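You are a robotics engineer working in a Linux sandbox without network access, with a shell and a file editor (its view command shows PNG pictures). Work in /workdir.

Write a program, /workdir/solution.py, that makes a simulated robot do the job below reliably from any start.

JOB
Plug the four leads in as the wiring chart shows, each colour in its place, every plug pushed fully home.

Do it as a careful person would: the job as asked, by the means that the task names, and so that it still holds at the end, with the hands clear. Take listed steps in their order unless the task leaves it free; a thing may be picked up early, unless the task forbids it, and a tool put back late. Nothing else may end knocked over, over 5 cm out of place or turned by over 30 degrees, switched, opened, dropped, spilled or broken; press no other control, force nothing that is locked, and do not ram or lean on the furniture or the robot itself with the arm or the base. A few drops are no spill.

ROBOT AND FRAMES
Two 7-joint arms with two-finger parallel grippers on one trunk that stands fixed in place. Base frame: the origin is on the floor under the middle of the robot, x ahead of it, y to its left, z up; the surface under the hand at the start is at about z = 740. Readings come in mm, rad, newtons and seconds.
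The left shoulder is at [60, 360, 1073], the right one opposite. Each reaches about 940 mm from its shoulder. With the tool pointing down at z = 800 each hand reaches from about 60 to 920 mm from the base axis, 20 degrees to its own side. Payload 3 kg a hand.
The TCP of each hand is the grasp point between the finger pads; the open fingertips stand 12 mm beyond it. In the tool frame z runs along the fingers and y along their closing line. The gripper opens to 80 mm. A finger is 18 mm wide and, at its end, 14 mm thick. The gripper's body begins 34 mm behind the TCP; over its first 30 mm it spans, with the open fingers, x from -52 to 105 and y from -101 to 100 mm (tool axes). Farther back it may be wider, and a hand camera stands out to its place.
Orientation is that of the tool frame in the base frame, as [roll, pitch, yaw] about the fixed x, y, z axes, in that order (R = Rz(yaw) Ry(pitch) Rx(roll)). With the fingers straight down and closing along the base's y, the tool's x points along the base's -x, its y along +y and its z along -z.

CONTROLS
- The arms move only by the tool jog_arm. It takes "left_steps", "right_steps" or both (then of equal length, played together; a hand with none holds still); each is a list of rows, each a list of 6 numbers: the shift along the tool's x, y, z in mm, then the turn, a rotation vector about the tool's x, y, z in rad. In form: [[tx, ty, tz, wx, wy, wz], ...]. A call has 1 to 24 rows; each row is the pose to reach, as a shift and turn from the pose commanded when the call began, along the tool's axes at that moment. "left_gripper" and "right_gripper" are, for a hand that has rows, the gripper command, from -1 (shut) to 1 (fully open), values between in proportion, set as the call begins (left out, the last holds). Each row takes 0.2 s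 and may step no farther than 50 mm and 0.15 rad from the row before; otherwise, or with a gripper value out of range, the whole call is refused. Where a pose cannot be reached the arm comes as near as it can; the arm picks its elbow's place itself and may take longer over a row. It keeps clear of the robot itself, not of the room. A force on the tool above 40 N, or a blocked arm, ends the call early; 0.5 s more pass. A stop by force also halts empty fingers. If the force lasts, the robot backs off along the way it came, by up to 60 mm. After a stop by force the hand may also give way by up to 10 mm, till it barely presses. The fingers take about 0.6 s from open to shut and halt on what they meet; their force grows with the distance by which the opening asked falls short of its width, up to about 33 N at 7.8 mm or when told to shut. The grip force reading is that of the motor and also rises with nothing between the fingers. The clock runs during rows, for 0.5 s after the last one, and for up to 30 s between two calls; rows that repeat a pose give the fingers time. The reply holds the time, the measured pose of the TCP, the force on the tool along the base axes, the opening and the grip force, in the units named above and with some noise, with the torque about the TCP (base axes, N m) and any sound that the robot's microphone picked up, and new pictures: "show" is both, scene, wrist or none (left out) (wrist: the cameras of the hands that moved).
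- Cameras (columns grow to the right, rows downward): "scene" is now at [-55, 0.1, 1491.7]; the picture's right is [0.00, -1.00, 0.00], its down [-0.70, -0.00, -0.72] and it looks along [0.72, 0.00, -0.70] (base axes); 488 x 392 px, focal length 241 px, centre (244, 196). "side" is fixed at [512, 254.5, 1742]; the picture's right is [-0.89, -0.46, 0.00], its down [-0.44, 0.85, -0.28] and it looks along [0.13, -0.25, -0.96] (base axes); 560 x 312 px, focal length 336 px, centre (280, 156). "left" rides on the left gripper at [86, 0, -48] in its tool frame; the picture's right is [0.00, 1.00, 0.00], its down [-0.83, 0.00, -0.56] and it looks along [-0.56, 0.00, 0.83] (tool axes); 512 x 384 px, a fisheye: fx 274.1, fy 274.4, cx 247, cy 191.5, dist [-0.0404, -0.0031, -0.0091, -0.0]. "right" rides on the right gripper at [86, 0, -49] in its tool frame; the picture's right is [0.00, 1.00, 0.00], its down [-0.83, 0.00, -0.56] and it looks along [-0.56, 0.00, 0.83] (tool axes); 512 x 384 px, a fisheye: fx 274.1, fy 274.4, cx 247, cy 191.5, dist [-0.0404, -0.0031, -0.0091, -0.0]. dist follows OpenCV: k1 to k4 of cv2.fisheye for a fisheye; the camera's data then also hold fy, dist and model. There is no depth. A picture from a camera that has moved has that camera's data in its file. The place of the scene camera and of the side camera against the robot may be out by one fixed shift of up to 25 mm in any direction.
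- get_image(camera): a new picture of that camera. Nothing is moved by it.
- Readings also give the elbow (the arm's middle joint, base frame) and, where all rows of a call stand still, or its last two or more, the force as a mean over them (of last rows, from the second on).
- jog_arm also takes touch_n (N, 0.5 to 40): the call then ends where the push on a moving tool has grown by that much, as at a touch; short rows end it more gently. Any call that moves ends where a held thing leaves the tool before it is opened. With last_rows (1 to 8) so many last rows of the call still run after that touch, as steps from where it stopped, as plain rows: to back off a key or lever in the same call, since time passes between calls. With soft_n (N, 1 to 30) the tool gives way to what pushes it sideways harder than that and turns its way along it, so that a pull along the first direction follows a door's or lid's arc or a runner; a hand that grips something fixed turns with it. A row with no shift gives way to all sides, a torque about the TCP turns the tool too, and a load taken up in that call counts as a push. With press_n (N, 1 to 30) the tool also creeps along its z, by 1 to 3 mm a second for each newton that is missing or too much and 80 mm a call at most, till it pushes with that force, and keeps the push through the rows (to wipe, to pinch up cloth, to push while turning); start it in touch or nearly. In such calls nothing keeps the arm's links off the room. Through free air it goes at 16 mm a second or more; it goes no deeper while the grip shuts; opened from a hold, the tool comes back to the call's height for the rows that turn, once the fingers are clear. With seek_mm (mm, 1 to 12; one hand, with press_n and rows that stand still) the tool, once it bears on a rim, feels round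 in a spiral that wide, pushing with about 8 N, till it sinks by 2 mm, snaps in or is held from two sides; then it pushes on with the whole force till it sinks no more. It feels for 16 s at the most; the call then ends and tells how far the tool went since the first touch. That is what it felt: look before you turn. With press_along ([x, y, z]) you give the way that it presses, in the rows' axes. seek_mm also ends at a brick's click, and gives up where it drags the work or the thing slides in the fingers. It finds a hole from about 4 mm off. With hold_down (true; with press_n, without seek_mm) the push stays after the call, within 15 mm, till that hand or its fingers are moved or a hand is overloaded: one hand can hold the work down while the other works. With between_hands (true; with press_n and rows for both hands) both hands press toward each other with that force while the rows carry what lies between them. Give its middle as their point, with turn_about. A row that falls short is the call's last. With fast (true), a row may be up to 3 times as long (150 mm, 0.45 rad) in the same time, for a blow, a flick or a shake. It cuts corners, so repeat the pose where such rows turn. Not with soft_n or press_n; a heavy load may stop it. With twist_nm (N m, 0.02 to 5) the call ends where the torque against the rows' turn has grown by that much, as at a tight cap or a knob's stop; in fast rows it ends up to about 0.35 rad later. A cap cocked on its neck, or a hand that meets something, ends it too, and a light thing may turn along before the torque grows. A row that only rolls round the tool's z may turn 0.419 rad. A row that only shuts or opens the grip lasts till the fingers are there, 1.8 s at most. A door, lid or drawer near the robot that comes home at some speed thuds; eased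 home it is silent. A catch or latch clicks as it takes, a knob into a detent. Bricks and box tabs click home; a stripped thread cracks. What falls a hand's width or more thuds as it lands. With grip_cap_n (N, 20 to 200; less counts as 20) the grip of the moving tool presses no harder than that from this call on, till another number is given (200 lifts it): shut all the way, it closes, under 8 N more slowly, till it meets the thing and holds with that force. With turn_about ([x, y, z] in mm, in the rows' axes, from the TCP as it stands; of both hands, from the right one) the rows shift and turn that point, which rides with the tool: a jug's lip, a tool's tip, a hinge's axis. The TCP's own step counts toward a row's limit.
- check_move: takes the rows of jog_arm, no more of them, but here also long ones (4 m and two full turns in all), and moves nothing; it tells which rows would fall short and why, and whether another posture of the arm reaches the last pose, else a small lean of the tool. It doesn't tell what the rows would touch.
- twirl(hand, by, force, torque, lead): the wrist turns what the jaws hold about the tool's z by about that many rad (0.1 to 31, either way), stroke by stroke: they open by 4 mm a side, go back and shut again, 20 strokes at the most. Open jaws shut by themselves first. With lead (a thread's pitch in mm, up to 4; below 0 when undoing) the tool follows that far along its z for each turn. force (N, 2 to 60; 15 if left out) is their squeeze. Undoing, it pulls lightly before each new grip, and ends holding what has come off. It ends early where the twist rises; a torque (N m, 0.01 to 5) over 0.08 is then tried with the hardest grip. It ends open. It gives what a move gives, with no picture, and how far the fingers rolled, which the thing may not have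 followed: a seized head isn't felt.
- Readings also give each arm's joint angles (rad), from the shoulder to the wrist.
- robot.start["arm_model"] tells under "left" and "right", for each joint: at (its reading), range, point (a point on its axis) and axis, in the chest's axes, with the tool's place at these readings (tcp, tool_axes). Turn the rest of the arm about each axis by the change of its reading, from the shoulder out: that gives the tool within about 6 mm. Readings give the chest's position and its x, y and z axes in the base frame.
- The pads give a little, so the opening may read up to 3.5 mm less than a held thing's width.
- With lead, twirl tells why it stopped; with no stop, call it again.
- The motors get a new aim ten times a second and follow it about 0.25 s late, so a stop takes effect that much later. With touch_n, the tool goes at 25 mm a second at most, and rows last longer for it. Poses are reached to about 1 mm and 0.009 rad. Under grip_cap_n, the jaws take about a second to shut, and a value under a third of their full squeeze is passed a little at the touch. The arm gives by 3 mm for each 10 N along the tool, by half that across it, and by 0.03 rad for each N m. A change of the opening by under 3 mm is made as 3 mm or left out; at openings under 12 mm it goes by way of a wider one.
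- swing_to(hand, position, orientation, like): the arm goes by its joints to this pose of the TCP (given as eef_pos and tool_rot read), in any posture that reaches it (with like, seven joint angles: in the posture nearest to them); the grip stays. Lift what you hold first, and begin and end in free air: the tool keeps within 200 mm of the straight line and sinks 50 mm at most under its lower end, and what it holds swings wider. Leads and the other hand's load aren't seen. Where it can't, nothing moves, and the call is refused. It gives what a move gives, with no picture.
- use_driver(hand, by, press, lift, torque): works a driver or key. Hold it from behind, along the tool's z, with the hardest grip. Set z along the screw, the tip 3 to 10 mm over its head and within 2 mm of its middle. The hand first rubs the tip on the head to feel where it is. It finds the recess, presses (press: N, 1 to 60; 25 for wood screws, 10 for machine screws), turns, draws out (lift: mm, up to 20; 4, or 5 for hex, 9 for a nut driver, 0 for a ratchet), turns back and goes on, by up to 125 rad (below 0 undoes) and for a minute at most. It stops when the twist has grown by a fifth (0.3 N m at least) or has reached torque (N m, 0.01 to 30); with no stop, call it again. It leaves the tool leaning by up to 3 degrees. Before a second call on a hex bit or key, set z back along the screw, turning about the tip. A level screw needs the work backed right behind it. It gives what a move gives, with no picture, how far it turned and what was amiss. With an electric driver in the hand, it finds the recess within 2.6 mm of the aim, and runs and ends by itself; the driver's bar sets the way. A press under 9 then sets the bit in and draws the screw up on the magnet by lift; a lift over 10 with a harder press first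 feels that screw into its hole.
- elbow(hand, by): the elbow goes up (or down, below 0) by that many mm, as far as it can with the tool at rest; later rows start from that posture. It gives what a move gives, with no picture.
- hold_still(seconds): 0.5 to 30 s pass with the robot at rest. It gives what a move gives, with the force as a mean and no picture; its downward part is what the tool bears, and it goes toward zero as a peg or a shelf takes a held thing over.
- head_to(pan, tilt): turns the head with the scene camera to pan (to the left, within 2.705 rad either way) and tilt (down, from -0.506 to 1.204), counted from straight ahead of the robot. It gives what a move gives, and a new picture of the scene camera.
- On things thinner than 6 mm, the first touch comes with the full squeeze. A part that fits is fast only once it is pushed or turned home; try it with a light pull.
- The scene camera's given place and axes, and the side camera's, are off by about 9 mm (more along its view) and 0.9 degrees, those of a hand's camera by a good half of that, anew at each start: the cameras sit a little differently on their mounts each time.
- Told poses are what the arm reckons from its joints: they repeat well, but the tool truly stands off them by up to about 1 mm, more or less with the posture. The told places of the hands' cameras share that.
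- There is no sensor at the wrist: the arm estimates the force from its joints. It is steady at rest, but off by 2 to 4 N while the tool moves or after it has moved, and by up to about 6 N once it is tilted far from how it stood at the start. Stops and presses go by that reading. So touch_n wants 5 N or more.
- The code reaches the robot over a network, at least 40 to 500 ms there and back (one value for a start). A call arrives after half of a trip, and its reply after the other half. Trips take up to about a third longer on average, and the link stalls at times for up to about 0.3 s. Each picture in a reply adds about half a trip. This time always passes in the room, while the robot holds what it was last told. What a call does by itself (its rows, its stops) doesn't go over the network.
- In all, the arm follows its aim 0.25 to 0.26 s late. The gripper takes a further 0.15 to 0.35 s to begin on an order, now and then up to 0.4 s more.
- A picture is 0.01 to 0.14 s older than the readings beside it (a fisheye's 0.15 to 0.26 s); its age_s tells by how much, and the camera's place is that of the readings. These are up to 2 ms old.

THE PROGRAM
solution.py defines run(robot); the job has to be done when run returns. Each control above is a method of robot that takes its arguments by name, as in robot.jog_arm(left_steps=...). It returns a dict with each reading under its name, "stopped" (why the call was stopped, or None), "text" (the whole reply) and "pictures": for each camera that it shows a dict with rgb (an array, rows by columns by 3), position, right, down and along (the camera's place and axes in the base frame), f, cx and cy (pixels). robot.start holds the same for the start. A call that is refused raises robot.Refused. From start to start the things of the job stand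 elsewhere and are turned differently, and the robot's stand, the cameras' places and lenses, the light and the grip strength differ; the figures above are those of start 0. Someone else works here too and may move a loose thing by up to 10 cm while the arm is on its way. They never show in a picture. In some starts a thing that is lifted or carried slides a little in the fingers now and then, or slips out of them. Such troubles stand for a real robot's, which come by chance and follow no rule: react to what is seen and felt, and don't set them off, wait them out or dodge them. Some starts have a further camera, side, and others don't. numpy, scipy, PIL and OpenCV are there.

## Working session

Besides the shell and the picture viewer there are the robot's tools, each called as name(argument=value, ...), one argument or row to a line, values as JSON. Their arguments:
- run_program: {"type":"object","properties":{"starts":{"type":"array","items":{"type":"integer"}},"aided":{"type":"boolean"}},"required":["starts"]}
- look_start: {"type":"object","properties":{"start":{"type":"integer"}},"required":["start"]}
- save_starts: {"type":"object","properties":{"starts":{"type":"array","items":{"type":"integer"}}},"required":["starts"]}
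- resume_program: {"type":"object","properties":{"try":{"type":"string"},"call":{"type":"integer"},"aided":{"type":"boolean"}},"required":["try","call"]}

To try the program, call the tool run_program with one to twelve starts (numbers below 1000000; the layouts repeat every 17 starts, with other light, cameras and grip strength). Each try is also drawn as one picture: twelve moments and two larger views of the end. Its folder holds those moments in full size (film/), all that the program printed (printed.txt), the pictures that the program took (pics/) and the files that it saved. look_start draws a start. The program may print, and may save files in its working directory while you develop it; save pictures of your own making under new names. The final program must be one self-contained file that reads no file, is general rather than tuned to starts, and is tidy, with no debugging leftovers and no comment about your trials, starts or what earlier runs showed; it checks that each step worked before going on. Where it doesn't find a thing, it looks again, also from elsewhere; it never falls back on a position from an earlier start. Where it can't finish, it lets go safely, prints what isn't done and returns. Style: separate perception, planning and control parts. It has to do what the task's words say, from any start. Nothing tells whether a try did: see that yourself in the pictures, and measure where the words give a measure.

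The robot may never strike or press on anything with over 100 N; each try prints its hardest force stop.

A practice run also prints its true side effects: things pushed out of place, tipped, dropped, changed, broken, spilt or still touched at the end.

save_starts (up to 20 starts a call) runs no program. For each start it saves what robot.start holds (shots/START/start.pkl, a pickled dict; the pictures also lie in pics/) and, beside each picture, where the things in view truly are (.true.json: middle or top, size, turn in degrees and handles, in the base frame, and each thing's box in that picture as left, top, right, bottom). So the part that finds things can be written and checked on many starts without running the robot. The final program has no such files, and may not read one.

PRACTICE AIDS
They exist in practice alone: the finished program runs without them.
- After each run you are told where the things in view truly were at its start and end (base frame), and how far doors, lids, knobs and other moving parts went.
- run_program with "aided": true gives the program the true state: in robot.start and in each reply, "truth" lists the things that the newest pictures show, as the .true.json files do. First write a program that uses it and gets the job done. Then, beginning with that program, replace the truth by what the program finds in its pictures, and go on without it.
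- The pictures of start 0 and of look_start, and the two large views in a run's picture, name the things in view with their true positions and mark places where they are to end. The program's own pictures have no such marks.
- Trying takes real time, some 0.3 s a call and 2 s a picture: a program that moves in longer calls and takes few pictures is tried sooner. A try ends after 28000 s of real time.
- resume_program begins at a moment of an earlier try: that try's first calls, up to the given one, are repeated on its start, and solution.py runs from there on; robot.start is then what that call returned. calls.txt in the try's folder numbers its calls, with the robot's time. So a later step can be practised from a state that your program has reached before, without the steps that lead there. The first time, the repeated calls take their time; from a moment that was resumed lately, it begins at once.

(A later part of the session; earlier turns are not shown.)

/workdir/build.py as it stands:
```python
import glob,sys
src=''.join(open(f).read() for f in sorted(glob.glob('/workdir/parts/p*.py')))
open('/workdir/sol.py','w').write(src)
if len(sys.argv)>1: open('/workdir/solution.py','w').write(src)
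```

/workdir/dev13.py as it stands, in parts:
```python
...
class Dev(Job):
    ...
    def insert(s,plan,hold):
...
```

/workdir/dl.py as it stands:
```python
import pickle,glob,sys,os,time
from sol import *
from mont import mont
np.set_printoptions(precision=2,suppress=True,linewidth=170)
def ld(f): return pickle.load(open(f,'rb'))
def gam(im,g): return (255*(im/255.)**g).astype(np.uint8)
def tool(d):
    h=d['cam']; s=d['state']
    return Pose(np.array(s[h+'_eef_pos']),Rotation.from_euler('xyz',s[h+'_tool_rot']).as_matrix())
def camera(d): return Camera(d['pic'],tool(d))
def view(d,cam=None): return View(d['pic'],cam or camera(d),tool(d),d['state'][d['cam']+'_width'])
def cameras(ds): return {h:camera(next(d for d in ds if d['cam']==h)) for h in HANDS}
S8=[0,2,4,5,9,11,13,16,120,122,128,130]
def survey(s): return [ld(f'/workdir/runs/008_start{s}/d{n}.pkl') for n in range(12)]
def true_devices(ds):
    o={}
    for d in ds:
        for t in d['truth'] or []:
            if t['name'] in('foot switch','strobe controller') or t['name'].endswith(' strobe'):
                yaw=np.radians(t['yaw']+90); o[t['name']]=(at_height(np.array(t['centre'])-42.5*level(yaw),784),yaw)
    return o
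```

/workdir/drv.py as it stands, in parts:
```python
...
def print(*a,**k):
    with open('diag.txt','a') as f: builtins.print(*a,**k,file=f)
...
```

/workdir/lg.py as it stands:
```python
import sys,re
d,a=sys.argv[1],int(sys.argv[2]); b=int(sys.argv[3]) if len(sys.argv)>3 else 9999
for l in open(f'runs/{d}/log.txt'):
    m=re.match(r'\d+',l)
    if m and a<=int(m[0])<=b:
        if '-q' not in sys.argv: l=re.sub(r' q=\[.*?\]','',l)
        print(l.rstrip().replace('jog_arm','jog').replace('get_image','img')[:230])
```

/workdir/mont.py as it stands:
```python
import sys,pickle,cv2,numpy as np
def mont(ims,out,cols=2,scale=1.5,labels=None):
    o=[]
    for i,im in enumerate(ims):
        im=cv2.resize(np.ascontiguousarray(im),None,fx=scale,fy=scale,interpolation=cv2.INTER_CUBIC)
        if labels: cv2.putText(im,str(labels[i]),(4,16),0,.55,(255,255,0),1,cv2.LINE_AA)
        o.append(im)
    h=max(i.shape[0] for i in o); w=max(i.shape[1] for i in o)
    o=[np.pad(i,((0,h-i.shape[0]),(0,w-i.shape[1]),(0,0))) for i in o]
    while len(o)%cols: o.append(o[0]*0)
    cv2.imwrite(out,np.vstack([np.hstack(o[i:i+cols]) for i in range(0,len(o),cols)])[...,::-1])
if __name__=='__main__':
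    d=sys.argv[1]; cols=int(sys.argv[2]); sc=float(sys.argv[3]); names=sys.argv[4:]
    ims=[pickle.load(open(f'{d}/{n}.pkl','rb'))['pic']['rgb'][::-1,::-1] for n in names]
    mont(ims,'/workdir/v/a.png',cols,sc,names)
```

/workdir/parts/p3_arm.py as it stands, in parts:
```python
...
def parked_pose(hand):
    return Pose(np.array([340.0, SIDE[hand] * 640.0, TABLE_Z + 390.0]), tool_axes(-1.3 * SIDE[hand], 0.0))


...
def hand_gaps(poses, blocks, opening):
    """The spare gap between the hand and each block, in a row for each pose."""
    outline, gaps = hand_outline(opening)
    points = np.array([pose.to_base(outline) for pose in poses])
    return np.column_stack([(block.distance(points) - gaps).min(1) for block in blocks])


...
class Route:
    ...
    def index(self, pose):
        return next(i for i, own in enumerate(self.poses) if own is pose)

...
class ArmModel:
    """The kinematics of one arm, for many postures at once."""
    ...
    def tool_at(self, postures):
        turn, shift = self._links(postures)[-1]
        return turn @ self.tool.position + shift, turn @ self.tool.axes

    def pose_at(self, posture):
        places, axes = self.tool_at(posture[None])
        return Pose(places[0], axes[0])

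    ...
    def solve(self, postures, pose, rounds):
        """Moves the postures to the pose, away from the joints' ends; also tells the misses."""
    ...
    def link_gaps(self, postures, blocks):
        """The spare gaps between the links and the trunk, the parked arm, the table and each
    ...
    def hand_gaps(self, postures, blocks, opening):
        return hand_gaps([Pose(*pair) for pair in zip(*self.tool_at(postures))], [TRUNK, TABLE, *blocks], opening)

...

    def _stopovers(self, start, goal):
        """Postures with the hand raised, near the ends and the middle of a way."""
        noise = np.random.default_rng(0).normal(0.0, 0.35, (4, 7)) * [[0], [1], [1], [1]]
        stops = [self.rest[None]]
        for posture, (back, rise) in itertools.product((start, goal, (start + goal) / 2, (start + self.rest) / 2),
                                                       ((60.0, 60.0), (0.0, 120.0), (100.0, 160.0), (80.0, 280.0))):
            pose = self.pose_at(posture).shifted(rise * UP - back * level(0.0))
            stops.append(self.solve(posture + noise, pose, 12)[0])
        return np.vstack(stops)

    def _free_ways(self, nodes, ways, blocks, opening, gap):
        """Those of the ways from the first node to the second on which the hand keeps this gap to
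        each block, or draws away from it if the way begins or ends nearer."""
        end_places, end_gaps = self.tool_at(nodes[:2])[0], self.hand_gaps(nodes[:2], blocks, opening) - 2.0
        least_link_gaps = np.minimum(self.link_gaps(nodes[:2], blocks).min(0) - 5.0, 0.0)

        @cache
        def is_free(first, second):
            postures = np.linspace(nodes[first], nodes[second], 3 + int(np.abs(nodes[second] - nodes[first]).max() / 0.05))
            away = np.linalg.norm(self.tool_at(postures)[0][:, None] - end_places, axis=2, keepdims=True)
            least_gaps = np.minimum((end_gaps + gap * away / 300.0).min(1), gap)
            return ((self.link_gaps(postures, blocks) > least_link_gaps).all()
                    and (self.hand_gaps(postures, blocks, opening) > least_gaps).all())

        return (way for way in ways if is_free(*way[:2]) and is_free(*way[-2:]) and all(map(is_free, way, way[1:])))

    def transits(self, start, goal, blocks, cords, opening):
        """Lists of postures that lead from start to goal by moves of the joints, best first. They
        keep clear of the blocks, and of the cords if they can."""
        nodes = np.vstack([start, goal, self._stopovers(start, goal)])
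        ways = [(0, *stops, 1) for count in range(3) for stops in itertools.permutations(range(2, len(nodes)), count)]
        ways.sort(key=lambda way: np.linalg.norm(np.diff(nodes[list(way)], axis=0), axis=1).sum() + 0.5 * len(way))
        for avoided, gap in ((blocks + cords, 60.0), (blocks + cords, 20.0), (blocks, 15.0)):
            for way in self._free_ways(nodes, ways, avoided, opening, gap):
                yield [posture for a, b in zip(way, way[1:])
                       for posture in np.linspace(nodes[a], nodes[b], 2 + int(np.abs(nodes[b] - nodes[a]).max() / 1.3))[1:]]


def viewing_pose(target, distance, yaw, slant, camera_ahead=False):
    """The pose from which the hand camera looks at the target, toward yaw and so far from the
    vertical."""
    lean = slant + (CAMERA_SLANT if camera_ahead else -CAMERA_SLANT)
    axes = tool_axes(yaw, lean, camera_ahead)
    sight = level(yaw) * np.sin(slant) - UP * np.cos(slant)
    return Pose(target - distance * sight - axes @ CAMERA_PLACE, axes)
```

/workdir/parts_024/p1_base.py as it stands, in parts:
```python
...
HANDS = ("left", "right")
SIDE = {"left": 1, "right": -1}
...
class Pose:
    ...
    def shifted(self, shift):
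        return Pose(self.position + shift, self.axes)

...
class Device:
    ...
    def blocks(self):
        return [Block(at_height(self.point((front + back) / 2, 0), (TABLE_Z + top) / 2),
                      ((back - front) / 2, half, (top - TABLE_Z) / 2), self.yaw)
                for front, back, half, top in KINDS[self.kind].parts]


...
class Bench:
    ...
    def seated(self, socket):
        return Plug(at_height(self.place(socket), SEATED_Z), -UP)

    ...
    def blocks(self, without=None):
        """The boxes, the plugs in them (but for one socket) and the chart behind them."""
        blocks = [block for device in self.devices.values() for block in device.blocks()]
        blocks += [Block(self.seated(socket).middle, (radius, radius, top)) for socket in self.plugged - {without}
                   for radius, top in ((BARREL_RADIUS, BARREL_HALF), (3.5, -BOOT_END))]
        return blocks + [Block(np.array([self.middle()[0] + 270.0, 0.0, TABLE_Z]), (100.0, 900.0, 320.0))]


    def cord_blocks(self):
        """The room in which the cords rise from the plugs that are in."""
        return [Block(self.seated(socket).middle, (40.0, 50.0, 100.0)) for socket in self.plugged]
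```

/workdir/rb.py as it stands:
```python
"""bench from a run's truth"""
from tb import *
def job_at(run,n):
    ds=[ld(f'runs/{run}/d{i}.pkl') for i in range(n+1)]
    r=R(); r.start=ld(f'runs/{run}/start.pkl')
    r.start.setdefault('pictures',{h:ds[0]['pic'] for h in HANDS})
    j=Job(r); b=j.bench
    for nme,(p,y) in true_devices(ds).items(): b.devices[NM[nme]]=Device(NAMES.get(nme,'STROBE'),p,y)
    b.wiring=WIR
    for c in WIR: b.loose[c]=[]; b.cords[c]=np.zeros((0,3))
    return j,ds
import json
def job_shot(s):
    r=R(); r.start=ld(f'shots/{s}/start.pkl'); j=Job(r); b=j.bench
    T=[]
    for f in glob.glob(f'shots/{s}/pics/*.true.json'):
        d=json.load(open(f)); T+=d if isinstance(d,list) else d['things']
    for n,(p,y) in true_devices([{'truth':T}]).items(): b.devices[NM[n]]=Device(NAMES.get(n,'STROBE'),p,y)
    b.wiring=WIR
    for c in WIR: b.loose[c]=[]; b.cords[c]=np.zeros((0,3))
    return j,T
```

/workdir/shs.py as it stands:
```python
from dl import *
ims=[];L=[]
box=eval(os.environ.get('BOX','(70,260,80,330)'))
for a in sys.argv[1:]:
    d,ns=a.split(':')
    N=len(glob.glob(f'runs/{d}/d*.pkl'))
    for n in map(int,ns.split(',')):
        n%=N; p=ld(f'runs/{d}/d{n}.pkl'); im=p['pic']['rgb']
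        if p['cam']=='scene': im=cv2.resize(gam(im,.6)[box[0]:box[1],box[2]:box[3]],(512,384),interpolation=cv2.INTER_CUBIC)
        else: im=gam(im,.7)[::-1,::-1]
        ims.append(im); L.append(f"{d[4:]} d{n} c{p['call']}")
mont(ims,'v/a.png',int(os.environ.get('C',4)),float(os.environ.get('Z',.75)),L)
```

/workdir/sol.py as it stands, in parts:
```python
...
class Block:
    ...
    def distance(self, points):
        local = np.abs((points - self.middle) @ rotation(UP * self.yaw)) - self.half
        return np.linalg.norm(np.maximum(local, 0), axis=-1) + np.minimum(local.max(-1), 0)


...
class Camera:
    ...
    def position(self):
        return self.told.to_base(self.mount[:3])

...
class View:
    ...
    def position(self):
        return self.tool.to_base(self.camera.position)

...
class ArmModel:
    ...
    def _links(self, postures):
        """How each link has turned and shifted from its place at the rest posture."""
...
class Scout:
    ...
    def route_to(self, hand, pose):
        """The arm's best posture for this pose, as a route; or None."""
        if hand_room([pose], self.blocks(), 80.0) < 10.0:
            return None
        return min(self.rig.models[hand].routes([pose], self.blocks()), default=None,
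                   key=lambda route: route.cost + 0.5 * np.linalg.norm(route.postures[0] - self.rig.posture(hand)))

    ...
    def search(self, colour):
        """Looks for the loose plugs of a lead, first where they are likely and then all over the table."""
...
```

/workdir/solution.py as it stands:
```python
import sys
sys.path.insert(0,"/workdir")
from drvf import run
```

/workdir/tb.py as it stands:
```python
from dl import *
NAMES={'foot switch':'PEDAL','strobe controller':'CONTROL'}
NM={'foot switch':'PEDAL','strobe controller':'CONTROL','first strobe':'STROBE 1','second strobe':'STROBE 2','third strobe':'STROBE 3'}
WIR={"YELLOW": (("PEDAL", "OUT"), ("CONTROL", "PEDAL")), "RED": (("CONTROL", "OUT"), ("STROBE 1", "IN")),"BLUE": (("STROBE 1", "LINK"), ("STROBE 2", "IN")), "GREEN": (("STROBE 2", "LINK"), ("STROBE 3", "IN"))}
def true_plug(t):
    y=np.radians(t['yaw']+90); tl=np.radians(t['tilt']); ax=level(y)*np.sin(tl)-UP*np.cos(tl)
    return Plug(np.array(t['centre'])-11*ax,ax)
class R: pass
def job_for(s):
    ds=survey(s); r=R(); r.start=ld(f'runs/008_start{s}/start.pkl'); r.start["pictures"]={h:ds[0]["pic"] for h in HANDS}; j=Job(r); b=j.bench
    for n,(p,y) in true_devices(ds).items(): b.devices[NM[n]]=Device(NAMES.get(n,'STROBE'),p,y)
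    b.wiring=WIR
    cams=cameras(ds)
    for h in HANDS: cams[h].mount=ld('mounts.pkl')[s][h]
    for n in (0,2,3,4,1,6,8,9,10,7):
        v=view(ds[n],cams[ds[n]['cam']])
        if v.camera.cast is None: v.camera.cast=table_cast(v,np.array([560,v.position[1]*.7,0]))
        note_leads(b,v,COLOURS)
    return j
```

```bash
cd /workdir && python3 - <<'E'
from tb import *
d=ld('runs/025_start1701/d60.pkl')
import glob
N=len(glob.glob('runs/025_start1701/d*.pkl'))
d=ld(f'runs/025_start1701/d{N-1}.pkl')
for t in d['truth']: print({k:v for k,v in t.items() if k!='box'})
E
python3 - <<'E'
import glob,sys
sys.path.insert(0,'/workdir')
import os; os.chdir('/workdir')
from dl import *
ims=[];L=[]
for r in sorted(glob.glob('runs/025_*')):
    N=len(glob.glob(r+'/d*.pkl')); p=ld(f'{r}/d{N-1}.pkl'); im=p['pic']['rgb']
    ims.append(cv2.resize(gam(im,.6)[60:200,90:400],(620,280),interpolation=cv2.INTER_CUBIC)); L.append(r[9:])
mont(ims,'v/a.png',3,.85,L)
E
```

```text
{'name': 'yellow lead', 'centre': [712.0, 310.0, 888.0], 'corners': [[733.0, 362.0, 882.0], [719.0, 359.0, 908.0], [709.0, 251.0, 848.0], [711.0, 251.0, 859.0]], 'top_z': 929.0}
{'name': 'yellow plug', 'centre': [708.0, 252.0, 792.0], 'size': [14.0, 14.0, 76.0], 'yaw': 128.0, 'tilt': 0, 'foot_top_z': [754.0, 830.0]}
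{'name': 'yellow plug', 'centre': [720.0, 351.0, 792.0], 'size': [14.0, 14.0, 76.0], 'yaw': 3.0, 'tilt': 1, 'foot_top_z': [754.0, 830.0]}
{'name': 'red lead', 'centre': [707.0, 146.0, 831.0], 'corners': [[718.0, 207.0, 855.0], [704.0, 206.0, 829.0], [699.0, 57.0, 833.0], [700.0, 58.0, 828.0]], 'top_z': 861.0}
{'name': 'red plug', 'centre': [708.0, 173.0, 792.0], 'size': [14.0, 14.0, 76.0], 'yaw': 112.0, 'tilt': 0, 'foot_top_z': [754.0, 830.0]}
{'name': 'red plug', 'centre': [700.0, 58.0, 792.0], 'size': [14.0, 14.0, 76.0], 'yaw': 34.0, 'tilt': 1, 'foot_top_z': [754.0, 830.0]}
{'name': 'blue lead', 'centre': [724.0, -83.0, 888.0], 'corners': [[727.0, -144.0, 881.0], [727.0, -21.0, 872.0], [717.0, -18.0, 848.0], [727.0, -144.0, 881.0]], 'top_z': 929.0}
{'name': 'blue plug', 'centre': [717.0, -129.0, 792.0], 'size': [14.0, 14.0, 76.0], 'yaw': 128.0, 'tilt': 0, 'foot_top_z': [754.0, 830.0]}
{'name': 'blue plug', 'centre': [716.0, -20.0, 792.0], 'size': [14.0, 14.0, 76.0], 'yaw': 61.0, 'tilt': 0, 'foot_top_z': [754.0, 830.0]}
{'name': 'green lead', 'centre': [713.0, -236.0, 832.0], 'corners': [[718.0, -170.0, 853.0], [714.0, -170.0, 843.0], [700.0, -325.0, 833.0], [702.0, -324.0, 828.0]], 'top_z': 862.0}
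{'name': 'green plug', 'centre': [718.0, -209.0, 792.0], 'size': [14.0, 14.0, 76.0], 'yaw': 119.0, 'tilt': 0, 'foot_top_z': [754.0, 830.0]}
{'name': 'green plug', 'centre': [702.0, -324.0, 792.0], 'size': [14.0, 14.0, 76.0], 'yaw': 22.0, 'tilt': 0, 'foot_top_z': [754.0, 830.0]}
```

View /workdir/v/a.png

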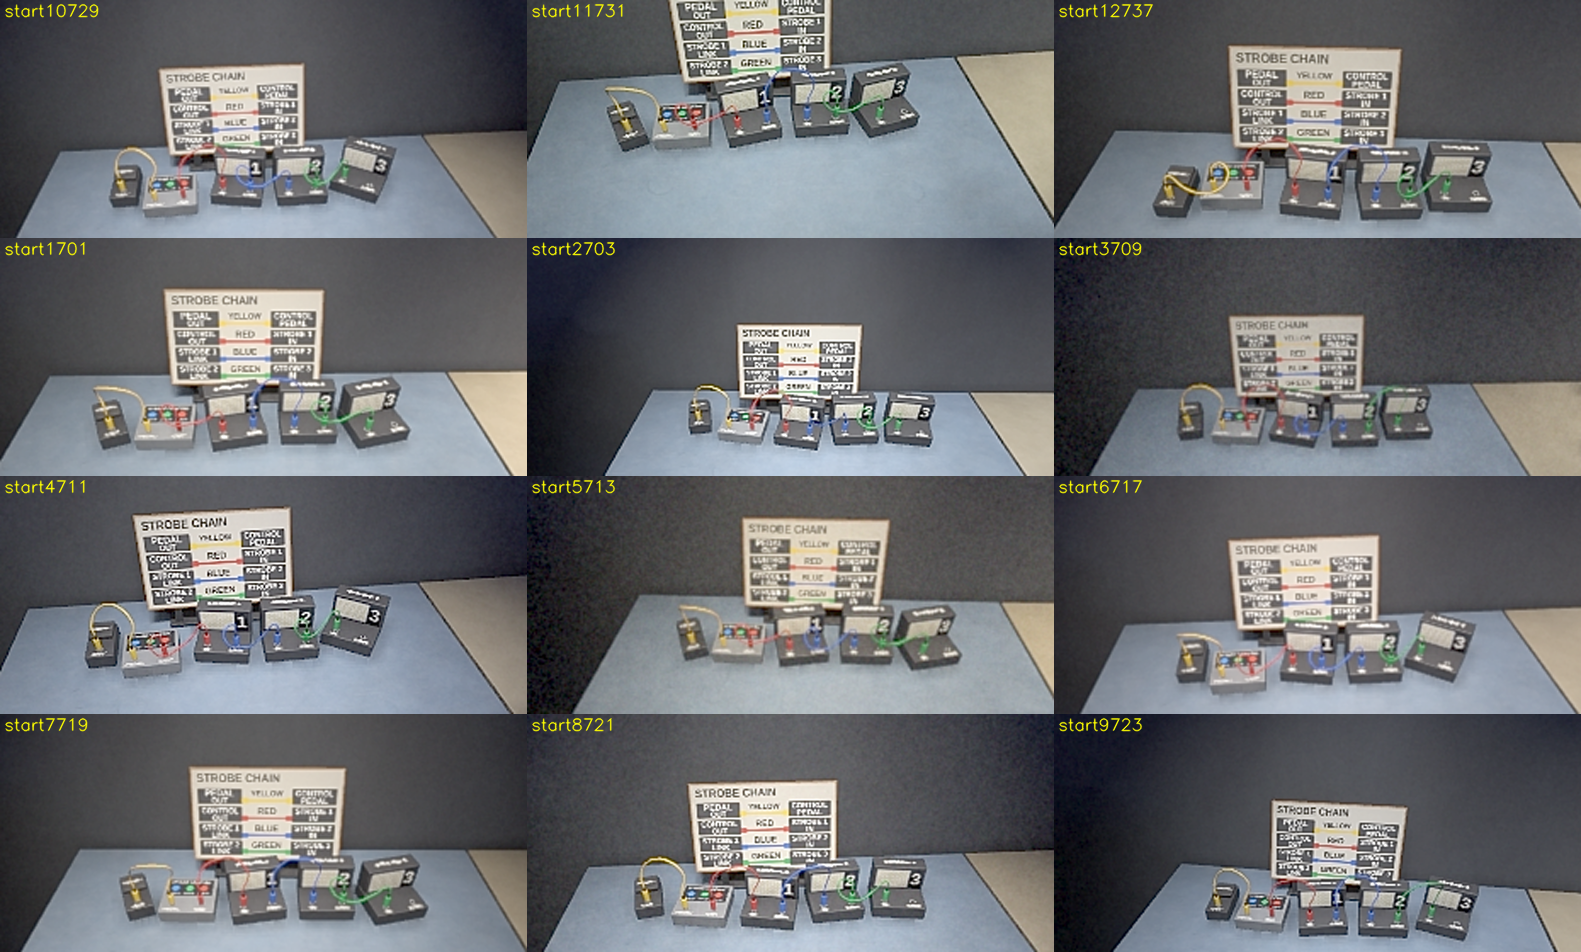

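```bash
cd /workdir && python3 - <<'E'
from tb import *
import glob
out=[]
for r in sorted(glob.glob('runs/02[45]_*')):
    N=len(glob.glob(r+'/d*.pkl')); d=ld(f'{r}/d{N-1}.pkl')
    for c in ('yellow','red','blue','green'):
        L=[t for t in d['truth'] if t['name']==c+' lead']; P=np.array([t['centre'] for t in d['truth'] if t['name']==c+' plug'])
        if not L or len(P)<2: continue
        C=np.array(L[0]['corners']); out.append((L[0]['top_z'],C[:,0].min()-P[:,0].min(),C[:,0].max()-P[:,0].max(),C[:,1].min()-P[:,1].min(),C[:,1].max()-P[:,1].max(),C[np.argmin(C[:,0]),2]))
out=np.array(out); print(np.percentile(out,[0,5,25,50,75,95,100],axis=0).round())
print(out[np.argsort(out[:,1])[:8]])
E
```

```text
[[851. -27.  -6. -39.   0. 820.]
 [855. -22.  -2. -18.   2. 824.]
 [862. -14.   1. -15.   2. 833.]
 [925.   0.   7.  -3.   4. 846.]
 [929.   1.  12.  -1.  34. 848.]
 [930.   6.  22.  -1.  39. 889.]
 [932.   9.  44.   0.  43. 914.]]
[[857. -27.  -4.  -2.  30. 824.]
 [864. -24.   1.  -2.  36. 843.]
 [855. -24.   0.  -2.  33. 822.]
 [862. -23.   0.  -2.  34. 838.]
 [854. -22.   1.  -2.  31. 827.]
 [856. -21.  -5.  -2.  31. 824.]
 [856. -21.   1. -37.   2. 820.]
 [855. -21.   1.  -2.  31. 828.]]
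```

```bash
cd /workdir && cp -r parts parts_026 && python3 - <<'E'
import re
p='parts/p3_arm.py'; s=open(p).read()
a=s.index('    def _stopovers'); b=s.index('def viewing_pose')
s=s[:a]+'''    def _stopovers(self, start, goal):
        """Postures with the hand drawn back, to its own side and up, near the ends and the middle of a way."""
        noise = np.random.default_rng(0).normal(0.0, 0.35, (4, 7)) * [[0], [1], [1], [1]]
        shifts = np.array([(-40, 50, 40), (-60, 0, 60), (0, 0, 160), (-100, 0, 160), (-40, 150, 140), (-80, 0, 280)])
        stops = [self.rest[None]]
        for posture, shift in itertools.product((start, goal, (start + goal) / 2, (start + self.rest) / 2), shifts):
            pose = self.pose_at(posture).shifted(shift * (1, SIDE[self.hand], 1))
            stops.append(self.solve(posture + noise, pose, 12)[0])
        return np.vstack(stops)

    def _free_ways(self, nodes, ways, blocks, opening, gaps, trunk_slack):
        """Those of the ways from the first node to the second on which the hand keeps these gaps to
        the trunk, the table and each block, or draws away from it if the way begins or ends nearer."""
        end_places, end_gaps = self.tool_at(nodes[:2])[0], self.hand_gaps(nodes[:2], blocks, opening) - 2.0
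        least_link_gaps = np.minimum(self.link_gaps(nodes[:2], blocks).min(0) - 5.0, 0.0)
        least_link_gaps[0] -= trunk_slack

        @cache
        def is_free(first, second):
            postures = np.linspace(nodes[first], nodes[second], 3 + int(np.abs(nodes[second] - nodes[first]).max() / 0.05))
            away = np.linalg.norm(self.tool_at(postures)[0][:, None] - end_places, axis=2, keepdims=True)
            least_gaps = np.minimum((end_gaps + gaps * away / 300.0).min(1), gaps)
            return ((self.link_gaps(postures, blocks) > least_link_gaps).all()
                    and (self.hand_gaps(postures, blocks, opening) > least_gaps).all())

        return (way for way in ways if is_free(*way[:2]) and is_free(*way[-2:]) and all(map(is_free, way, way[1:])))

    def transits(self, start, goal, blocks, cords, opening):
        """Lists of postures that lead from start to goal by moves of the joints, clear of the blocks
        and the cords; the roomiest and shortest first."""
        nodes = np.vstack([start, goal, self._stopovers(start, goal)])
        lengths = np.linalg.norm(nodes[:, None] - nodes, axis=2) + 0.5
        ways = [(0, *stops, 1) for count in range(3) for stops in itertools.permutations(range(2, len(nodes)), count)]
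        ways.sort(key=lambda way: lengths[way[:-1], way[1:]].sum())
        for gap, cord_gap, trunk_slack in ((60.0, 50.0, 0.0), (20.0, 20.0, 0.0), (15.0, 0.0, 30.0)):
            gaps = np.repeat([gap, cord_gap], [2 + len(blocks), len(cords)])
            for way in self._free_ways(nodes, ways, blocks + cords, opening, gaps, trunk_slack):
                yield [posture for a, b in zip(way, way[1:])
                       for posture in np.linspace(nodes[a], nodes[b], 2 + int(np.abs(nodes[b] - nodes[a]).max() / 1.3))[1:]]


'''+s[b:]
open(p,'w').write(s)
p='parts/p1_base.py'; s=open(p).read()
s=s.replace('''320.0))]


    def cord_blocks''','''320.0))]

    def cord_blocks''').replace('(40.0, 50.0, 100.0)) for socket in self.plugged]','(30.0, 50.0, 130.0)) for socket in self.plugged]\n')
open(p,'w').write(s)
E
python3 build.py; cat > t_tr3.py <<'E'
from rb import *
import time,re,sys,collections
C=collections.Counter(); T=[]
def Q(l): return np.array(re.search(r'q=\[(.*?)\]',l)[1].split(),float)
orig=ArmModel._free_ways; tier=[0]
def fw(s,*a): tier[0]+=1; return orig(s,*a)
ArmModel._free_ways=fw
rng=np.random.default_rng(1)
for run in sys.argv[1:]:
    j,ds=job_at(run,11); b=j.bench; b.plugged={e for c in WIR for e in WIR[c]}
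    L=open(f'runs/{run}/log.txt').read().split('\n'); starts=[]; goals={h:[] for h in HANDS}
    for i,l in enumerate(L[:-2]):
        if "gripper': -0.25" in l and 'jog_arm' in L[i+1] and 'get_image' in L[i+2] and float(re.search(r'p=\[(.*?)\]',l)[1].split(',')[2])>795: starts.append(({'l':'left','r':'right'}[l.split()[2]],Q(L[i+1])))
        if i>35 and "gripper': 1.0" in l and 'swing_to' in L[i-1]: goals[{'l':'left','r':'right'}[l.split()[2]]].append(Q(l))
    for h,q in starts:
        m=j.rig.models[h]; j.rig.reading=dict(j.rig.reading); j.rig.reading[h+'_joint angles']=q
        G=[parked_pose(h)]+[viewing_pose(np.mean([b.seated(s).middle for s in WIR[c]],0),240.,0.,.95) for c in ('YELLOW','GREEN')]
        G=[r.postures[0] for p in G if (r:=j.scout.route_to(h,p))]+[goals[h][k] for k in rng.choice(len(goals[h]),2)]
        for g in G:
            tier[0]=0; t=time.time(); w=next(m.transits(q,g,b.blocks(),b.cord_blocks(),30.),None); t=time.time()-t
            C[tier[0] if w else 'none']+=1; T.append(t)
            if not w or tier[0]==3:
                info=''
                if w:
                    P=np.vstack([np.linspace(a,c,20) for a,c in zip([q]+w,w)]); info=(m.link_gaps(P,[])[:,0].min().round(),m.hand_gaps(P,b.cord_blocks(),30.)[:,2:].min().round(),[m.pose_at(x).position.round().astype(int).tolist() for x in w])
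                print(run,h,'%.1fs'%t,m.pose_at(q).position.round(),m.pose_at(g).position.round(),m.hand_gaps(np.array([q,g]),b.cord_blocks(),30.)[:,2:].min(1).round(),info)
print(C,np.percentile(T,[50,90,100]))
E
(python3 t_tr3.py 026_start209 025_start1701 025_start2703 025_start3709 025_start4711 > o1.txt &  python3 t_tr3.py 025_start5713 025_start6717 025_start7719 025_start8721 025_start9723 > o2.txt; wait); cat o1.txt o2.txt
```

```text
026_start209 left 2.3s [ 641. -241.  837.] [ 340.  640. 1130.] [ 24. 389.] (np.float64(-54.0), np.float64(22.0), [[641, -241, 997], [622, 131, 1117], [533, 304, 847], [474, 385, 886], [340, 640, 1130]])
026_start209 left 3.8s [ 641. -241.  837.] [620. 365. 928.] [24. 35.] (np.float64(-55.0), np.float64(5.0), [[641, -241, 997], [739, 112, 1054], [620, 365, 928]])
026_start209 left 3.1s [ 641. -241.  837.] [570.  36. 956.] [24. 65.] (np.float64(-54.0), np.float64(0.0), [[641, -241, 997], [577, -10, 791], [570, 36, 956]])
026_start209 left 2.1s [ 641. -241.  837.] [594. 422. 953.] [24. 62.] (np.float64(-54.0), np.float64(6.0), [[641, -241, 997], [714, 51, 963], [627, 218, 1025], [594, 422, 953]])
Counter({1: 163, 2: 7, 3: 4}) [ 1.14  3.07 11.81]
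025_start8721 left 5.0s [818. 360. 848.] [729. 272. 845.] [ -0. -30.] (np.float64(142.0), np.float64(-31.0), [[718, 518, 814], [729, 272, 1005], [729, 272, 845]])
025_start9723 left 3.3s [712. -21. 843.] [ 340.  640. 1130.] [ 21. 409.] (np.float64(-51.0), np.float64(18.0), [[712, -21, 1003], [598, 261, 1069], [481, 377, 827], [434, 385, 850], [340, 640, 1130]])
025_start9723 left 3.5s [712. -21. 843.] [675. 411. 928.] [21. 39.] (np.float64(-55.0), np.float64(9.0), [[712, -21, 1003], [750, 265, 1024], [675, 411, 928]])
025_start9723 left 2.9s [712. -21. 843.] [630.  85. 953.] [21. 53.] (np.float64(-37.0), np.float64(11.0), [[525, 92, 910], [630, 85, 953]])
025_start9723 left 3.6s [712. -21. 843.] [617. 280. 954.] [21. 64.] (np.float64(-51.0), np.float64(9.0), [[712, -21, 1003], [539, 212, 835], [617, 280, 954]])
Counter({1: 165, 3: 5, 2: 4}) [1.12 3.31 7.34]
```

```bash
cd /workdir && python3 - <<'E'
from rb import *
import re
j,ds=job_at('026_start209',11)
rows=[]
for f in sorted(glob.glob('runs/02[2-6]_*/log.txt')):
    for l in open(f):
        m=re.search(r'q=\[(.*?)\]',l); w=l.split()
        if 'efus' in l or 'short' in l.lower(): print(f[5:-8],l[:260].rstrip())
        if m and len(w)>2 and w[2] in 'lr':
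            q=np.array(m[1].split(),float)
            if len(q)==7: rows.append((w[2],q,f,w[0]))
for h in HANDS:
    R_=[r for r in rows if r[0]==h[0]]; Q=np.array([r[1] for r in R_]); m=j.rig.models[h]
    links=m._links(Q); mid=np.stack([links[k][0]@c+links[k][1] for k,c,_ in m.balls],1); g=TRUNK.distance(mid)-[r for _,_,r in m.balls]-15
    for i in np.argsort(g.min(1))[:6]: print(h,R_[i][2][5:-8],R_[i][3],Q[i],g[i].round(),mid[i,0].round())
E
```

```text
023_start11 122 jog_arm r t=213.4 p=[820.0, -203.5, 807.6] F=[-9.8, -1.8, 20.9] w=13.1 q=[ 0.37  1.08 -0.22  1.64  0.01 -0.58  0.22]  {'press_n': 21.0} ['right hand out of reach, approached as far as the arm can: row 6 (row 6: joint 6 at its end (1 is at the shoulder); sh
023_start11 124 jog_arm r t=216.0 p=[818.0, -203.5, 807.2] F=[1.0, 0.8, 0.7] w=30.2 q=[ 0.38  1.07 -0.22  1.65 -0.   -0.57  0.24]   ['right hand out of reach, approached as far as the arm can: row 1 (row 1: joint 6 at its end (1 is at the shoulder); short by 13.0 mm and 0
023_start9 101 jog_arm r t=182.8 p=[724.1, -194.9, 803.9] F=[2.3, -2.4, 20.2] w=13.3 q=[-0.73  1.18  1.01  1.97 -2.8   0.88  2.04]  {'press_n': 21.0} ['right hand out of reach, approached as far as the arm can: row 7 (row 7: joint 5, 7 at its end (1 is at the shoulder);
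023_start9 325 jog_arm l t=555.3 p=[710.3, 275.9, 821.3] F=[-3.4, -1.5, 5.0] w=13.3 q=[-0.92  1.09  1.02  2.08 -2.86  0.8   2.07]  {'press_n': 12.0, 'seek_mm': 7.0} ['left hand out of reach, approached as far as the arm can: row 1 (row 1: joint 5, 7 at its end (1 is at t
023_start9 336 jog_arm l t=581.8 p=[705.4, 273.5, 837.0] F=[-3.0, -0.6, 2.8] w=13.3 q=[-0.95  1.07  1.06  2.12 -2.86  0.84  2.07]  {'press_n': 12.0, 'seek_mm': 7.0} ['left hand out of reach, approached as far as the arm can: row 1 (row 1: joint 5, 7 at its end (1 is at t
023_start9 345 jog_arm l t=593.7 p=[712.6, 275.3, 847.1] F=[-1.7, -1.7, 0.7] w=13.3 q=[-0.95  1.06  1.07  2.11 -2.86  0.83  2.07]   ['left hand out of reach, approached as far as the arm can: row 4 (row 4: joint 5, 7 at its end (1 is at the shoulder); short by 4.0 mm and
023_start9 346 jog_arm l t=595.4 p=[713.3, 274.5, 848.1] F=[-1.7, -1.5, 0.7] w=13.3 q=[-0.95  1.06  1.07  2.11 -2.85  0.83  2.07]   ['left hand out of reach, approached as far as the arm can: row 1 (row 1: joint 5, 7 at its end (1 is at the shoulder); short by 3.0 mm and
023_start9 348 jog_arm l t=610.8 p=[714.0, 274.3, 836.8] F=[-2.0, -1.2, 3.4] w=13.3 q=[-0.93  1.08  1.05  2.09 -2.85  0.84  2.07]  {'press_n': 12.0, 'seek_mm': 7.0} ['left hand out of reach, approached as far as the arm can: row 1 (row 1: joint 5, 7 at its end (1 is at t
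023_start9 386 jog_arm l t=667.3 p=[710.4, 275.2, 811.8] F=[-8.0, 2.7, 23.8] w=13.3 q=[-0.9   1.1   1.    2.06 -2.86  0.8   2.07]  {'press_n': 21.0} ['left hand out of reach, approached as far as the arm can: row 1 (row 1: joint 5, 7 at its end (1 is at the shoulder); sh
026_start216 309 jog_arm r t=562.5 p=[616.0, 0.5, 806.6] F=[-0.1, -1.3, 1.4] w=29.9 q=[ 0.41  1.45  0.73  0.47 -0.72  2.    0.04]   ['right hand out of reach, approached as far as the arm can: row 3 (row 3: the arm is stretched; short by 10.0 mm and 0.0 rad)']
left 022_start2 380 [ 1.71  0.79 -1.34  2.14 -0.52 -0.13  1.38] [-123.   18.   94.  170.  247.  280.  342.  292.  255.] [ 107.  113. 1282.]
left 023_start11 225 [ 1.63  0.83 -1.21  2.03 -0.06 -0.07  0.97] [-108.   28.  104.  186.  264.  290.  368.  319.  281.] [ 122.  103. 1265.]
left 023_start11 224 [ 1.6   0.81 -1.18  2.01 -0.07 -0.05  0.95] [-101.   35.  110.  191.  268.  295.  374.  325.  288.] [ 129.  107. 1268.]
left 022_start2 379 [ 1.56  1.09 -1.23  2.04 -0.43 -0.28  1.52] [-89.  52. 128. 203. 280. 312. 367. 317. 279.] [ 141.   68. 1195.]
left 023_start11 223 [ 1.45  1.05 -1.06  1.91 -0.02 -0.18  1.07] [-63.  73. 145. 221. 295. 323. 398. 348. 311.] [ 167.   77. 1195.]
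left 023_start2 207 [ 1.42  1.01 -0.95  1.6  -0.67  0.03  1.63] [-60.  59. 135. 211. 288. 321. 358. 310. 273.] [ 170.   80. 1201.]
right 026_start216 232 [-0.54 -0.28  0.76  2.63 -0.43  0.62  0.38] [  6.  40.  82. 109. 167. 214. 295. 278. 266.] [  64. -296. 1393.]
right 025_start10729 143 [ 0.82  0.33 -0.45  1.98  1.52  0.45 -2.29] [  9. 122. 185. 330. 397. 346. 439. 413. 395.] [ 204. -258. 1348.]
right 024_start19 146 [ 0.8   0.33 -0.44  2.01  1.59  0.53 -2.38] [ 12. 125. 186. 333. 398. 344. 432. 410. 395.] [ 206. -260. 1348.]
right 026_start216 262 [ 0.78  1.32  0.83  0.81 -1.68  1.17 -1.52] [ 15. 129. 146. 132. 163. 211. 284. 249. 224.] [ 245.  -92. 1098.]
right 024_start33 197 [ 0.99  0.71 -0.78  1.76  0.65  0.79 -0.47] [ 16. 161. 233. 349. 422. 409. 508. 500. 494.] [ 246. -183. 1275.]
right 024_start32 88 [ 0.98  0.63 -0.93  1.99  0.74  0.74 -0.55] [ 17. 164. 231. 357. 423. 396. 494. 487. 481.] [ 241. -209. 1299.]
```

```bash
cd /workdir && python3 - <<'E'
p='parts/p3_arm.py'; s=open(p).read()
s=s.replace('''((60.0, 50.0, 0.0), (20.0, 20.0, 0.0), (15.0, 0.0, 30.0)):
            gaps = np.repeat([gap, cord_gap], [2 + len(blocks), len(cords)])''','''((60.0, 50.0, 0.0), (40.0, 30.0, 50.0), (15.0, 0.0, 50.0)):
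            gaps = np.repeat([gap, 60.0, gap, cord_gap], [1, 1, len(blocks), len(cords)])''')
open(p,'w').write(s)
E
python3 build.py; sed -i 's/if not w or tier\[0\]==3/if not w or tier[0]>=2/' t_tr3.py
(python3 t_tr3.py 026_start209 025_start1701 025_start2703 025_start3709 025_start4711 024_start22 023_start11 > o1.txt &  python3 t_tr3.py 025_start5713 025_start6717 025_start7719 025_start8721 025_start9723 023_start2 026_start216 > o2.txt; wait); cat o1.txt o2.txt | sed 's/np.float64//g'
```

```text
026_start209 left 5.4s [644. 326. 857.] [ 625. -189.  928.] [ 0. 42.] ((21.0), (0.0), [[610, 261, 918], [552, 230, 1006], [624, 29, 978], [625, -189, 928]])
026_start209 left 2.6s [ 641. -241.  837.] [ 340.  640. 1130.] [ 24. 389.] ((-54.0), (22.0), [[641, -241, 997], [622, 131, 1117], [533, 304, 847], [474, 385, 886], [340, 640, 1130]])
026_start209 left 3.8s [ 641. -241.  837.] [620. 365. 928.] [24. 35.] ((-55.0), (5.0), [[641, -241, 997], [739, 112, 1054], [620, 365, 928]])
026_start209 left 1.2s [ 641. -241.  837.] [ 625. -189.  928.] [24. 42.] ((-61.0), (24.0), [[591, -188, 899], [625, -189, 928]])
026_start209 left 3.0s [ 641. -241.  837.] [570.  36. 956.] [24. 65.] ((-54.0), (5.0), [[641, -241, 997], [537, -10, 891], [570, 36, 956]])
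026_start209 left 1.8s [ 641. -241.  837.] [594. 422. 953.] [24. 62.] ((-54.0), (6.0), [[641, -241, 997], [714, 51, 963], [627, 218, 1025], [594, 422, 953]])
025_start2703 left 2.7s [746.  35. 844.] [ 340.  640. 1130.] [ 11. 530.] ((6.0), (11.0), [[706, 85, 884], [716, 185, 906], [641, 246, 1065], [474, 358, 868], [340, 640, 1130]])
025_start2703 left 1.9s [746.  35. 844.] [751. 269. 928.] [11. 33.] ((6.0), (11.0), [[706, 85, 884], [738, 233, 913], [751, 269, 928]])
025_start2703 left 2.0s [746.  35. 844.] [673. 131. 959.] [11. 70.] ((-26.0), (11.0), [[686, 35, 904], [708, 89, 851], [673, 131, 959]])
025_start2703 left 3.4s [746.  35. 844.] [729. 322. 958.] [11. 63.] ((6.0), (11.0), [[706, 85, 884], [707, 228, 937], [729, 322, 958]])
025_start4711 right 10.5s [ 729. -361.  836.] [ 586. -344.  846.] [ 22. 114.] ((65.0), (22.0), [[689, -511, 976], [616, -505, 858], [615, -479, 856], [637, -411, 935], [586, -344, 1006], [586, -344, 846]])
024_start22 left 5.7s [ 685. -100.  850.] [620. 365. 928.] [-27.  35.] ((106.0), (-27.0), [[585, -100, 1010], [558, 394, 949], [620, 365, 928]])
024_start22 right 4.6s [678. -63. 860.] [ 340. -640. 1130.] [  7. 482.] ((34.0), (7.0), [[631, -64, 938], [598, -63, 1140], [562, -250, 864], [509, -376, 914], [340, -640, 1130]])
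024_start22 right 4.5s [678. -63. 860.] [ 591. -240.  847.] [ 7. 53.] ((34.0), (7.0), [[631, -64, 938], [598, -63, 1140], [579, -196, 868], [591, -240, 847]])
023_start11 left 3.7s [741.  -7. 842.] [ 340.  640. 1130.] [ 13. 451.] ((-47.0), (12.0), [[741, -7, 1002], [598, 258, 1177], [510, 373, 889], [441, 402, 875], [340, 640, 1130]])
023_start11 left 3.4s [741.  -7. 842.] [727. 407. 928.] [13. 37.] ((-41.0), (0.0), [[701, 143, 982], [727, 407, 928]])
023_start11 left 3.0s [741.  -7. 842.] [705. 463. 957.] [13. 65.] ((-49.0), (-1.0), [[741, -7, 1002], [646, 276, 892], [705, 463, 957]])
023_start11 left 3.0s [741.  -7. 842.] [705. 463. 957.] [13. 65.] ((-49.0), (-1.0), [[741, -7, 1002], [646, 276, 892], [705, 463, 957]])
023_start11 left 5.2s [749. 357. 853.] [ 716. -146.  928.] [ 9. 41.] ((21.0), (9.0), [[697, 314, 960], [593, 279, 1043], [722, 97, 1033], [716, -146, 928]])
Counter({1: 229, 2: 11, 3: 8}) [ 1.2   3.43 10.46]
025_start7719 right 6.3s [ 647. -365.  838.] [609. -86. 849.] [  3. -19.] ((220.0), (-19.0), [[647, -365, 998], [730, -277, 960], [509, -86, 1009], [609, -86, 849]])
025_start7719 right 6.3s [ 647. -365.  838.] [609. -86. 849.] [  3. -19.] ((220.0), (-19.0), [[647, -365, 998], [730, -277, 960], [509, -86, 1009], [609, -86, 849]])
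025_start7719 right 4.9s [ 652. -137.  850.] [609. -86. 849.] [ 15. -19.] ((139.0), (-19.0), [[592, -137, 910], [571, -251, 851], [609, -86, 849]])
025_start8721 left 5.7s [818. 360. 848.] [729. 272. 845.] [ -0. -30.] ((142.0), (-31.0), [[678, 368, 954], [729, 272, 1005], [729, 272, 845]])
025_start8721 left 9.4s [763. 155. 854.] [729. 272. 845.] [ -4. -30.] ((75.0), (-30.0), [[723, 205, 894], [826, 356, 978], [649, 272, 1125], [729, 272, 845]])
025_start9723 left 3.7s [712. -21. 843.] [ 340.  640. 1130.] [ 21. 409.] ((-51.0), (18.0), [[712, -21, 1003], [618, 261, 1189], [531, 382, 891], [452, 409, 869], [340, 640, 1130]])
025_start9723 left 3.6s [712. -21. 843.] [675. 411. 928.] [21. 39.] ((-74.0), (2.0), [[672, 129, 983], [701, 324, 908], [675, 411, 928]])
025_start9723 left 4.0s [712. -21. 843.] [630.  85. 953.] [21. 53.] ((-51.0), (18.0), [[712, -21, 1003], [525, 92, 910], [630, 85, 953]])
025_start9723 left 3.6s [712. -21. 843.] [617. 280. 954.] [21. 64.] ((-51.0), (9.0), [[712, -21, 1003], [539, 212, 835], [617, 280, 954]])
023_start2 left 3.3s [ 698. -162.  840.] [ 340.  640. 1130.] [ 12. 490.] ((-27.0), (8.0), [[698, -162, 1000], [661, 97, 1219], [588, 300, 869], [492, 392, 880], [340, 640, 1130]])
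023_start2 left 3.5s [ 698. -162.  840.] [672. 255. 928.] [12. 29.] ((-34.0), (5.0), [[698, -162, 1000], [759, 111, 1037], [672, 255, 928]])
023_start2 left 4.1s [ 698. -162.  840.] [619. -67. 850.] [12. 28.] ((-31.0), (10.0), [[668, -91, 868], [567, -72, 983], [619, -67, 850]])
023_start2 left 2.6s [ 698. -162.  840.] [654. 306. 953.] [12. 53.] ((-27.0), (8.0), [[698, -162, 1000], [741, 97, 1099], [654, 306, 953]])
023_start2 left 4.0s [711.  15. 842.] [ 340.  640. 1130.] [  8. 490.] ((-93.0), (2.0), [[579, 165, 985], [577, 173, 1003], [569, 175, 1080], [445, 328, 871], [340, 640, 1130]])
023_start2 left 3.7s [711.  15. 842.] [672. 255. 928.] [ 8. 29.] ((-74.0), (1.0), [[711, 15, 1002], [657, 205, 891], [672, 255, 928]])
023_start2 left 3.8s [711.  15. 842.] [634. 171. 849.] [  8. -19.] ((-84.0), (-20.0), [[671, 65, 882], [673, 146, 911], [612, 210, 982], [634, 171, 849]])
023_start2 left 2.8s [711.  15. 842.] [654. 306. 953.] [ 8. 53.] ((-74.0), (1.0), [[711, 15, 1002], [679, 165, 985], [666, 238, 925], [654, 306, 953]])
026_start216 left 4.2s [698. 225. 859.] [ 340.  640. 1130.] [-26. 419.] ((259.0), (-27.0), [[541, 324, 1028], [340, 640, 1130]])
026_start216 left 3.2s [698. 225. 859.] [644. 314. 928.] [-26.  53.] ((118.0), (-26.0), [[638, 225, 919], [644, 314, 928]])
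026_start216 left 3.6s [698. 225. 859.] [ 612. -256.  928.] [-26.  43.] ((47.0), (-26.0), [[638, 225, 919], [624, -18, 1000], [612, -256, 928]])
026_start216 left 3.1s [698. 225. 859.] [642. 318. 926.] [-26.  55.] ((176.0), (-26.0), [[638, 225, 919], [642, 318, 926]])
026_start216 left 3.5s [698. 225. 859.] [600. 371. 954.] [-26.  67.] ((172.0), (-26.0), [[638, 225, 919], [642, 291, 899], [600, 371, 954]])
026_start216 left 6.7s [690. 414. 841.] [ 612. -256.  928.] [ 1. 43.] ((-4.0), (1.0), [[589, 486, 943], [688, 138, 1007], [512, -256, 1088], [612, -256, 928]])
Counter({1: 226, 3: 20, 2: 3}) [ 1.24  3.74 12.51]
```

```bash
cd /workdir && sed -n '1p;14,24p' runs/026_start212/diag.txt | cut -c1-200; tail -8 runs/026_start212/diag.txt | cut -c1-200; python3 lg.py 026_start212 166 200 | cut -c1-200; python3 shs.py 026_start212:40,41,42,43,44,45,99,100
```

```text
faults ['A:nearest', 'B:nearest', ['GREEN', -80, -50, 0.5], ['CONTROL', 60, 0, 0.1]]
[c103 d27] BLUE lean 0.79 skew 0.00 ('STROBE 1', 'LINK') right cost 2.7 yaw -0.00 daring 0.0 t 168.9
   aim [c110 d29] err along -0.0 across 1.2 up 0.0 yaw -2 tilt 90
   sight [c132 d33] theta 44.5 true tilt 0 centre err [ 1.9  1.3 -0.6] socket err [ 2.4 -1.4] w 12.9
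   push [c136 d33] from 9.6 to 28.6 calls 2 True [ 0.  -0.1 19.5]
   end [c139 d34] [740.0, -12.0, 792.0] 0
[c144 d35] BLUE lean 0.52 skew -0.25 ('STROBE 2', 'IN') left cost 2.1 yaw -0.15 daring 0.0 t 226.2
   aim [c155 d37] err along 2.1 across -0.6 up 1.0 yaw -9 tilt 81 rel [-118.   61.] dir -151
   sight [c168 d40] theta 57.5 true tilt 7 centre err [ 2.3  0.8 -0.8] socket err [ 1.1 -0.2] w 13.4
[c168 d40] DROP B:nearest
   push [c174 d40] from 12.1 to 39.2 calls 1 False [0.2 1.3 0.7]
   end [c190 d44] [651.0, -81.0, 755.0] 70
   sight [c486 d98] theta 44.5 true tilt 1 centre err [1.6 1.3 0.7] socket err [ 2.5 -1.9] w 13.4
   push [c490 d98] from 9.7 to 29.1 calls 2 True [-1.5 -1.2 20.6]
   end [c493 d99] [751.0, -299.0, 792.0] 1
[c493 d99] Setback: no plug can be taken
[c499 d100] Setback: no plug can be taken
STOP no plug can be taken
heights [1.4, None, 0.9, None, None, None, 0.9, 1.5, 0.8, 1.7, 0.5, 1.0]
DONE 7 t 776.4 calls 501 pics 102
166 img left d39
167 swing_to l t=259.4 p=[643.6, -111.4, 873.8] F=[1.8, 1.7, -2.0] w=13.4 dq=0.04
168 img left d40
169 jog l t=261.2 p=[643.8, -111.0, 874.0] F=[1.3, 1.4, -1.4] w=24.4  {'left_gripper': -0.4} ['heard: thud']
170 hold_still 262.8
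171 jog l t=263.9 p=[643.7, -111.0, 874.0] F=[1.2, 1.4, -1.4] w=0.0  {'left_gripper': -1.0}
172 swing_to l t=265.2 p=[683.1, -116.0, 846.1] F=[1.5, 0.9, -1.0] w=0.0 dq=0.05
173 jog l t=267.8 p=[683.6, -115.9, 825.3] F=[2.0, 1.4, 0.0] w=0.0  {'touch_n': 10.0}
174 jog l t=271.1 p=[683.6, -115.9, 798.2] F=[0.2, 1.3, 0.7] w=0.0  {'touch_n': 28.0}
175 jog l t=271.9 p=[683.8, -115.9, 798.4] F=[0.2, 1.3, 0.8] w=0.0
176 jog l t=275.3 p=[683.0, -116.1, 832.8] F=[-0.8, 0.4, -2.0] w=0.0  {'touch_n': 6.0} ["stopped in row 14 (left hand): the force on the tool changed by as much as was asked; the commanded pose now li
177 jog l t=279.5 p=[683.6, -116.0, 798.0] F=[-0.1, 1.7, 1.0] w=0.0  {'touch_n': 28.0}
178 jog l t=280.7 p=[683.6, -116.0, 798.1] F=[0.3, 1.9, 1.0] w=30.0  {'left_gripper': -0.25}
179 jog l t=282.1 p=[626.2, -105.9, 835.5] F=[0.0, 1.4, -1.6] w=30.0
180 img left d41
181 swing_to l t=284.2 p=[566.2, -69.4, 919.1] F=[1.2, 0.5, -1.1] w=30.0 dq=0.05
182 swing_to l t=285.7 p=[618.5, -65.5, 927.7] F=[0.7, 0.9, -1.2] w=30.0 dq=0.05
183 jog l t=287.3 p=[618.5, -65.2, 927.7] F=[0.9, 1.1, -0.9] w=79.8  {'left_gripper': 1.0}
184 img left d42
185 swing_to l t=289.3 p=[562.1, -112.4, 984.7] F=[3.6, -0.6, -0.4] w=79.8 dq=0.01
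186 swing_to l t=290.9 p=[605.0, -164.2, 927.1] F=[1.6, 1.9, -0.4] w=79.8 dq=0.02
187 img left d43
188 swing_to l t=293.4 p=[558.5, -115.3, 980.9] F=[0.0, 2.0, 0.4] w=79.8 dq=0.06
189 swing_to l t=294.8 p=[604.9, -70.4, 927.7] F=[1.2, 0.0, -1.0] w=79.8 dq=0.03
190 img left d44
191 swing_to l t=296.7 p=[604.6, -70.1, 1048.1] F=[1.0, 0.8, 0.4] w=79.8 dq=0.05
192 swing_to l t=298.2 p=[600.2, -12.7, 954.1] F=[1.6, -1.4, 2.9] w=79.8 dq=0.06
193 img left d45
194 swing_to l t=300.5 p=[607.9, -32.9, 954.5] F=[-0.1, 0.8, -0.2] w=79.8 dq=0.01
195 img left d46
196 swing_to l t=303.8 p=[607.6, 7.1, 954.5] F=[0.2, 1.2, -0.1] w=79.8 dq=0.03
197 img left d47
198 swing_to l t=306.8 p=[547.2, 402.6, 954.5] F=[0.0, -0.1, 1.7] w=79.8 dq=0.05
199 img left d48
200 swing_to l t=309.3 p=[547.5, 141.5, 955.1] F=[0.5, 0.6, 1.2] w=79.8 dq=0.04
```

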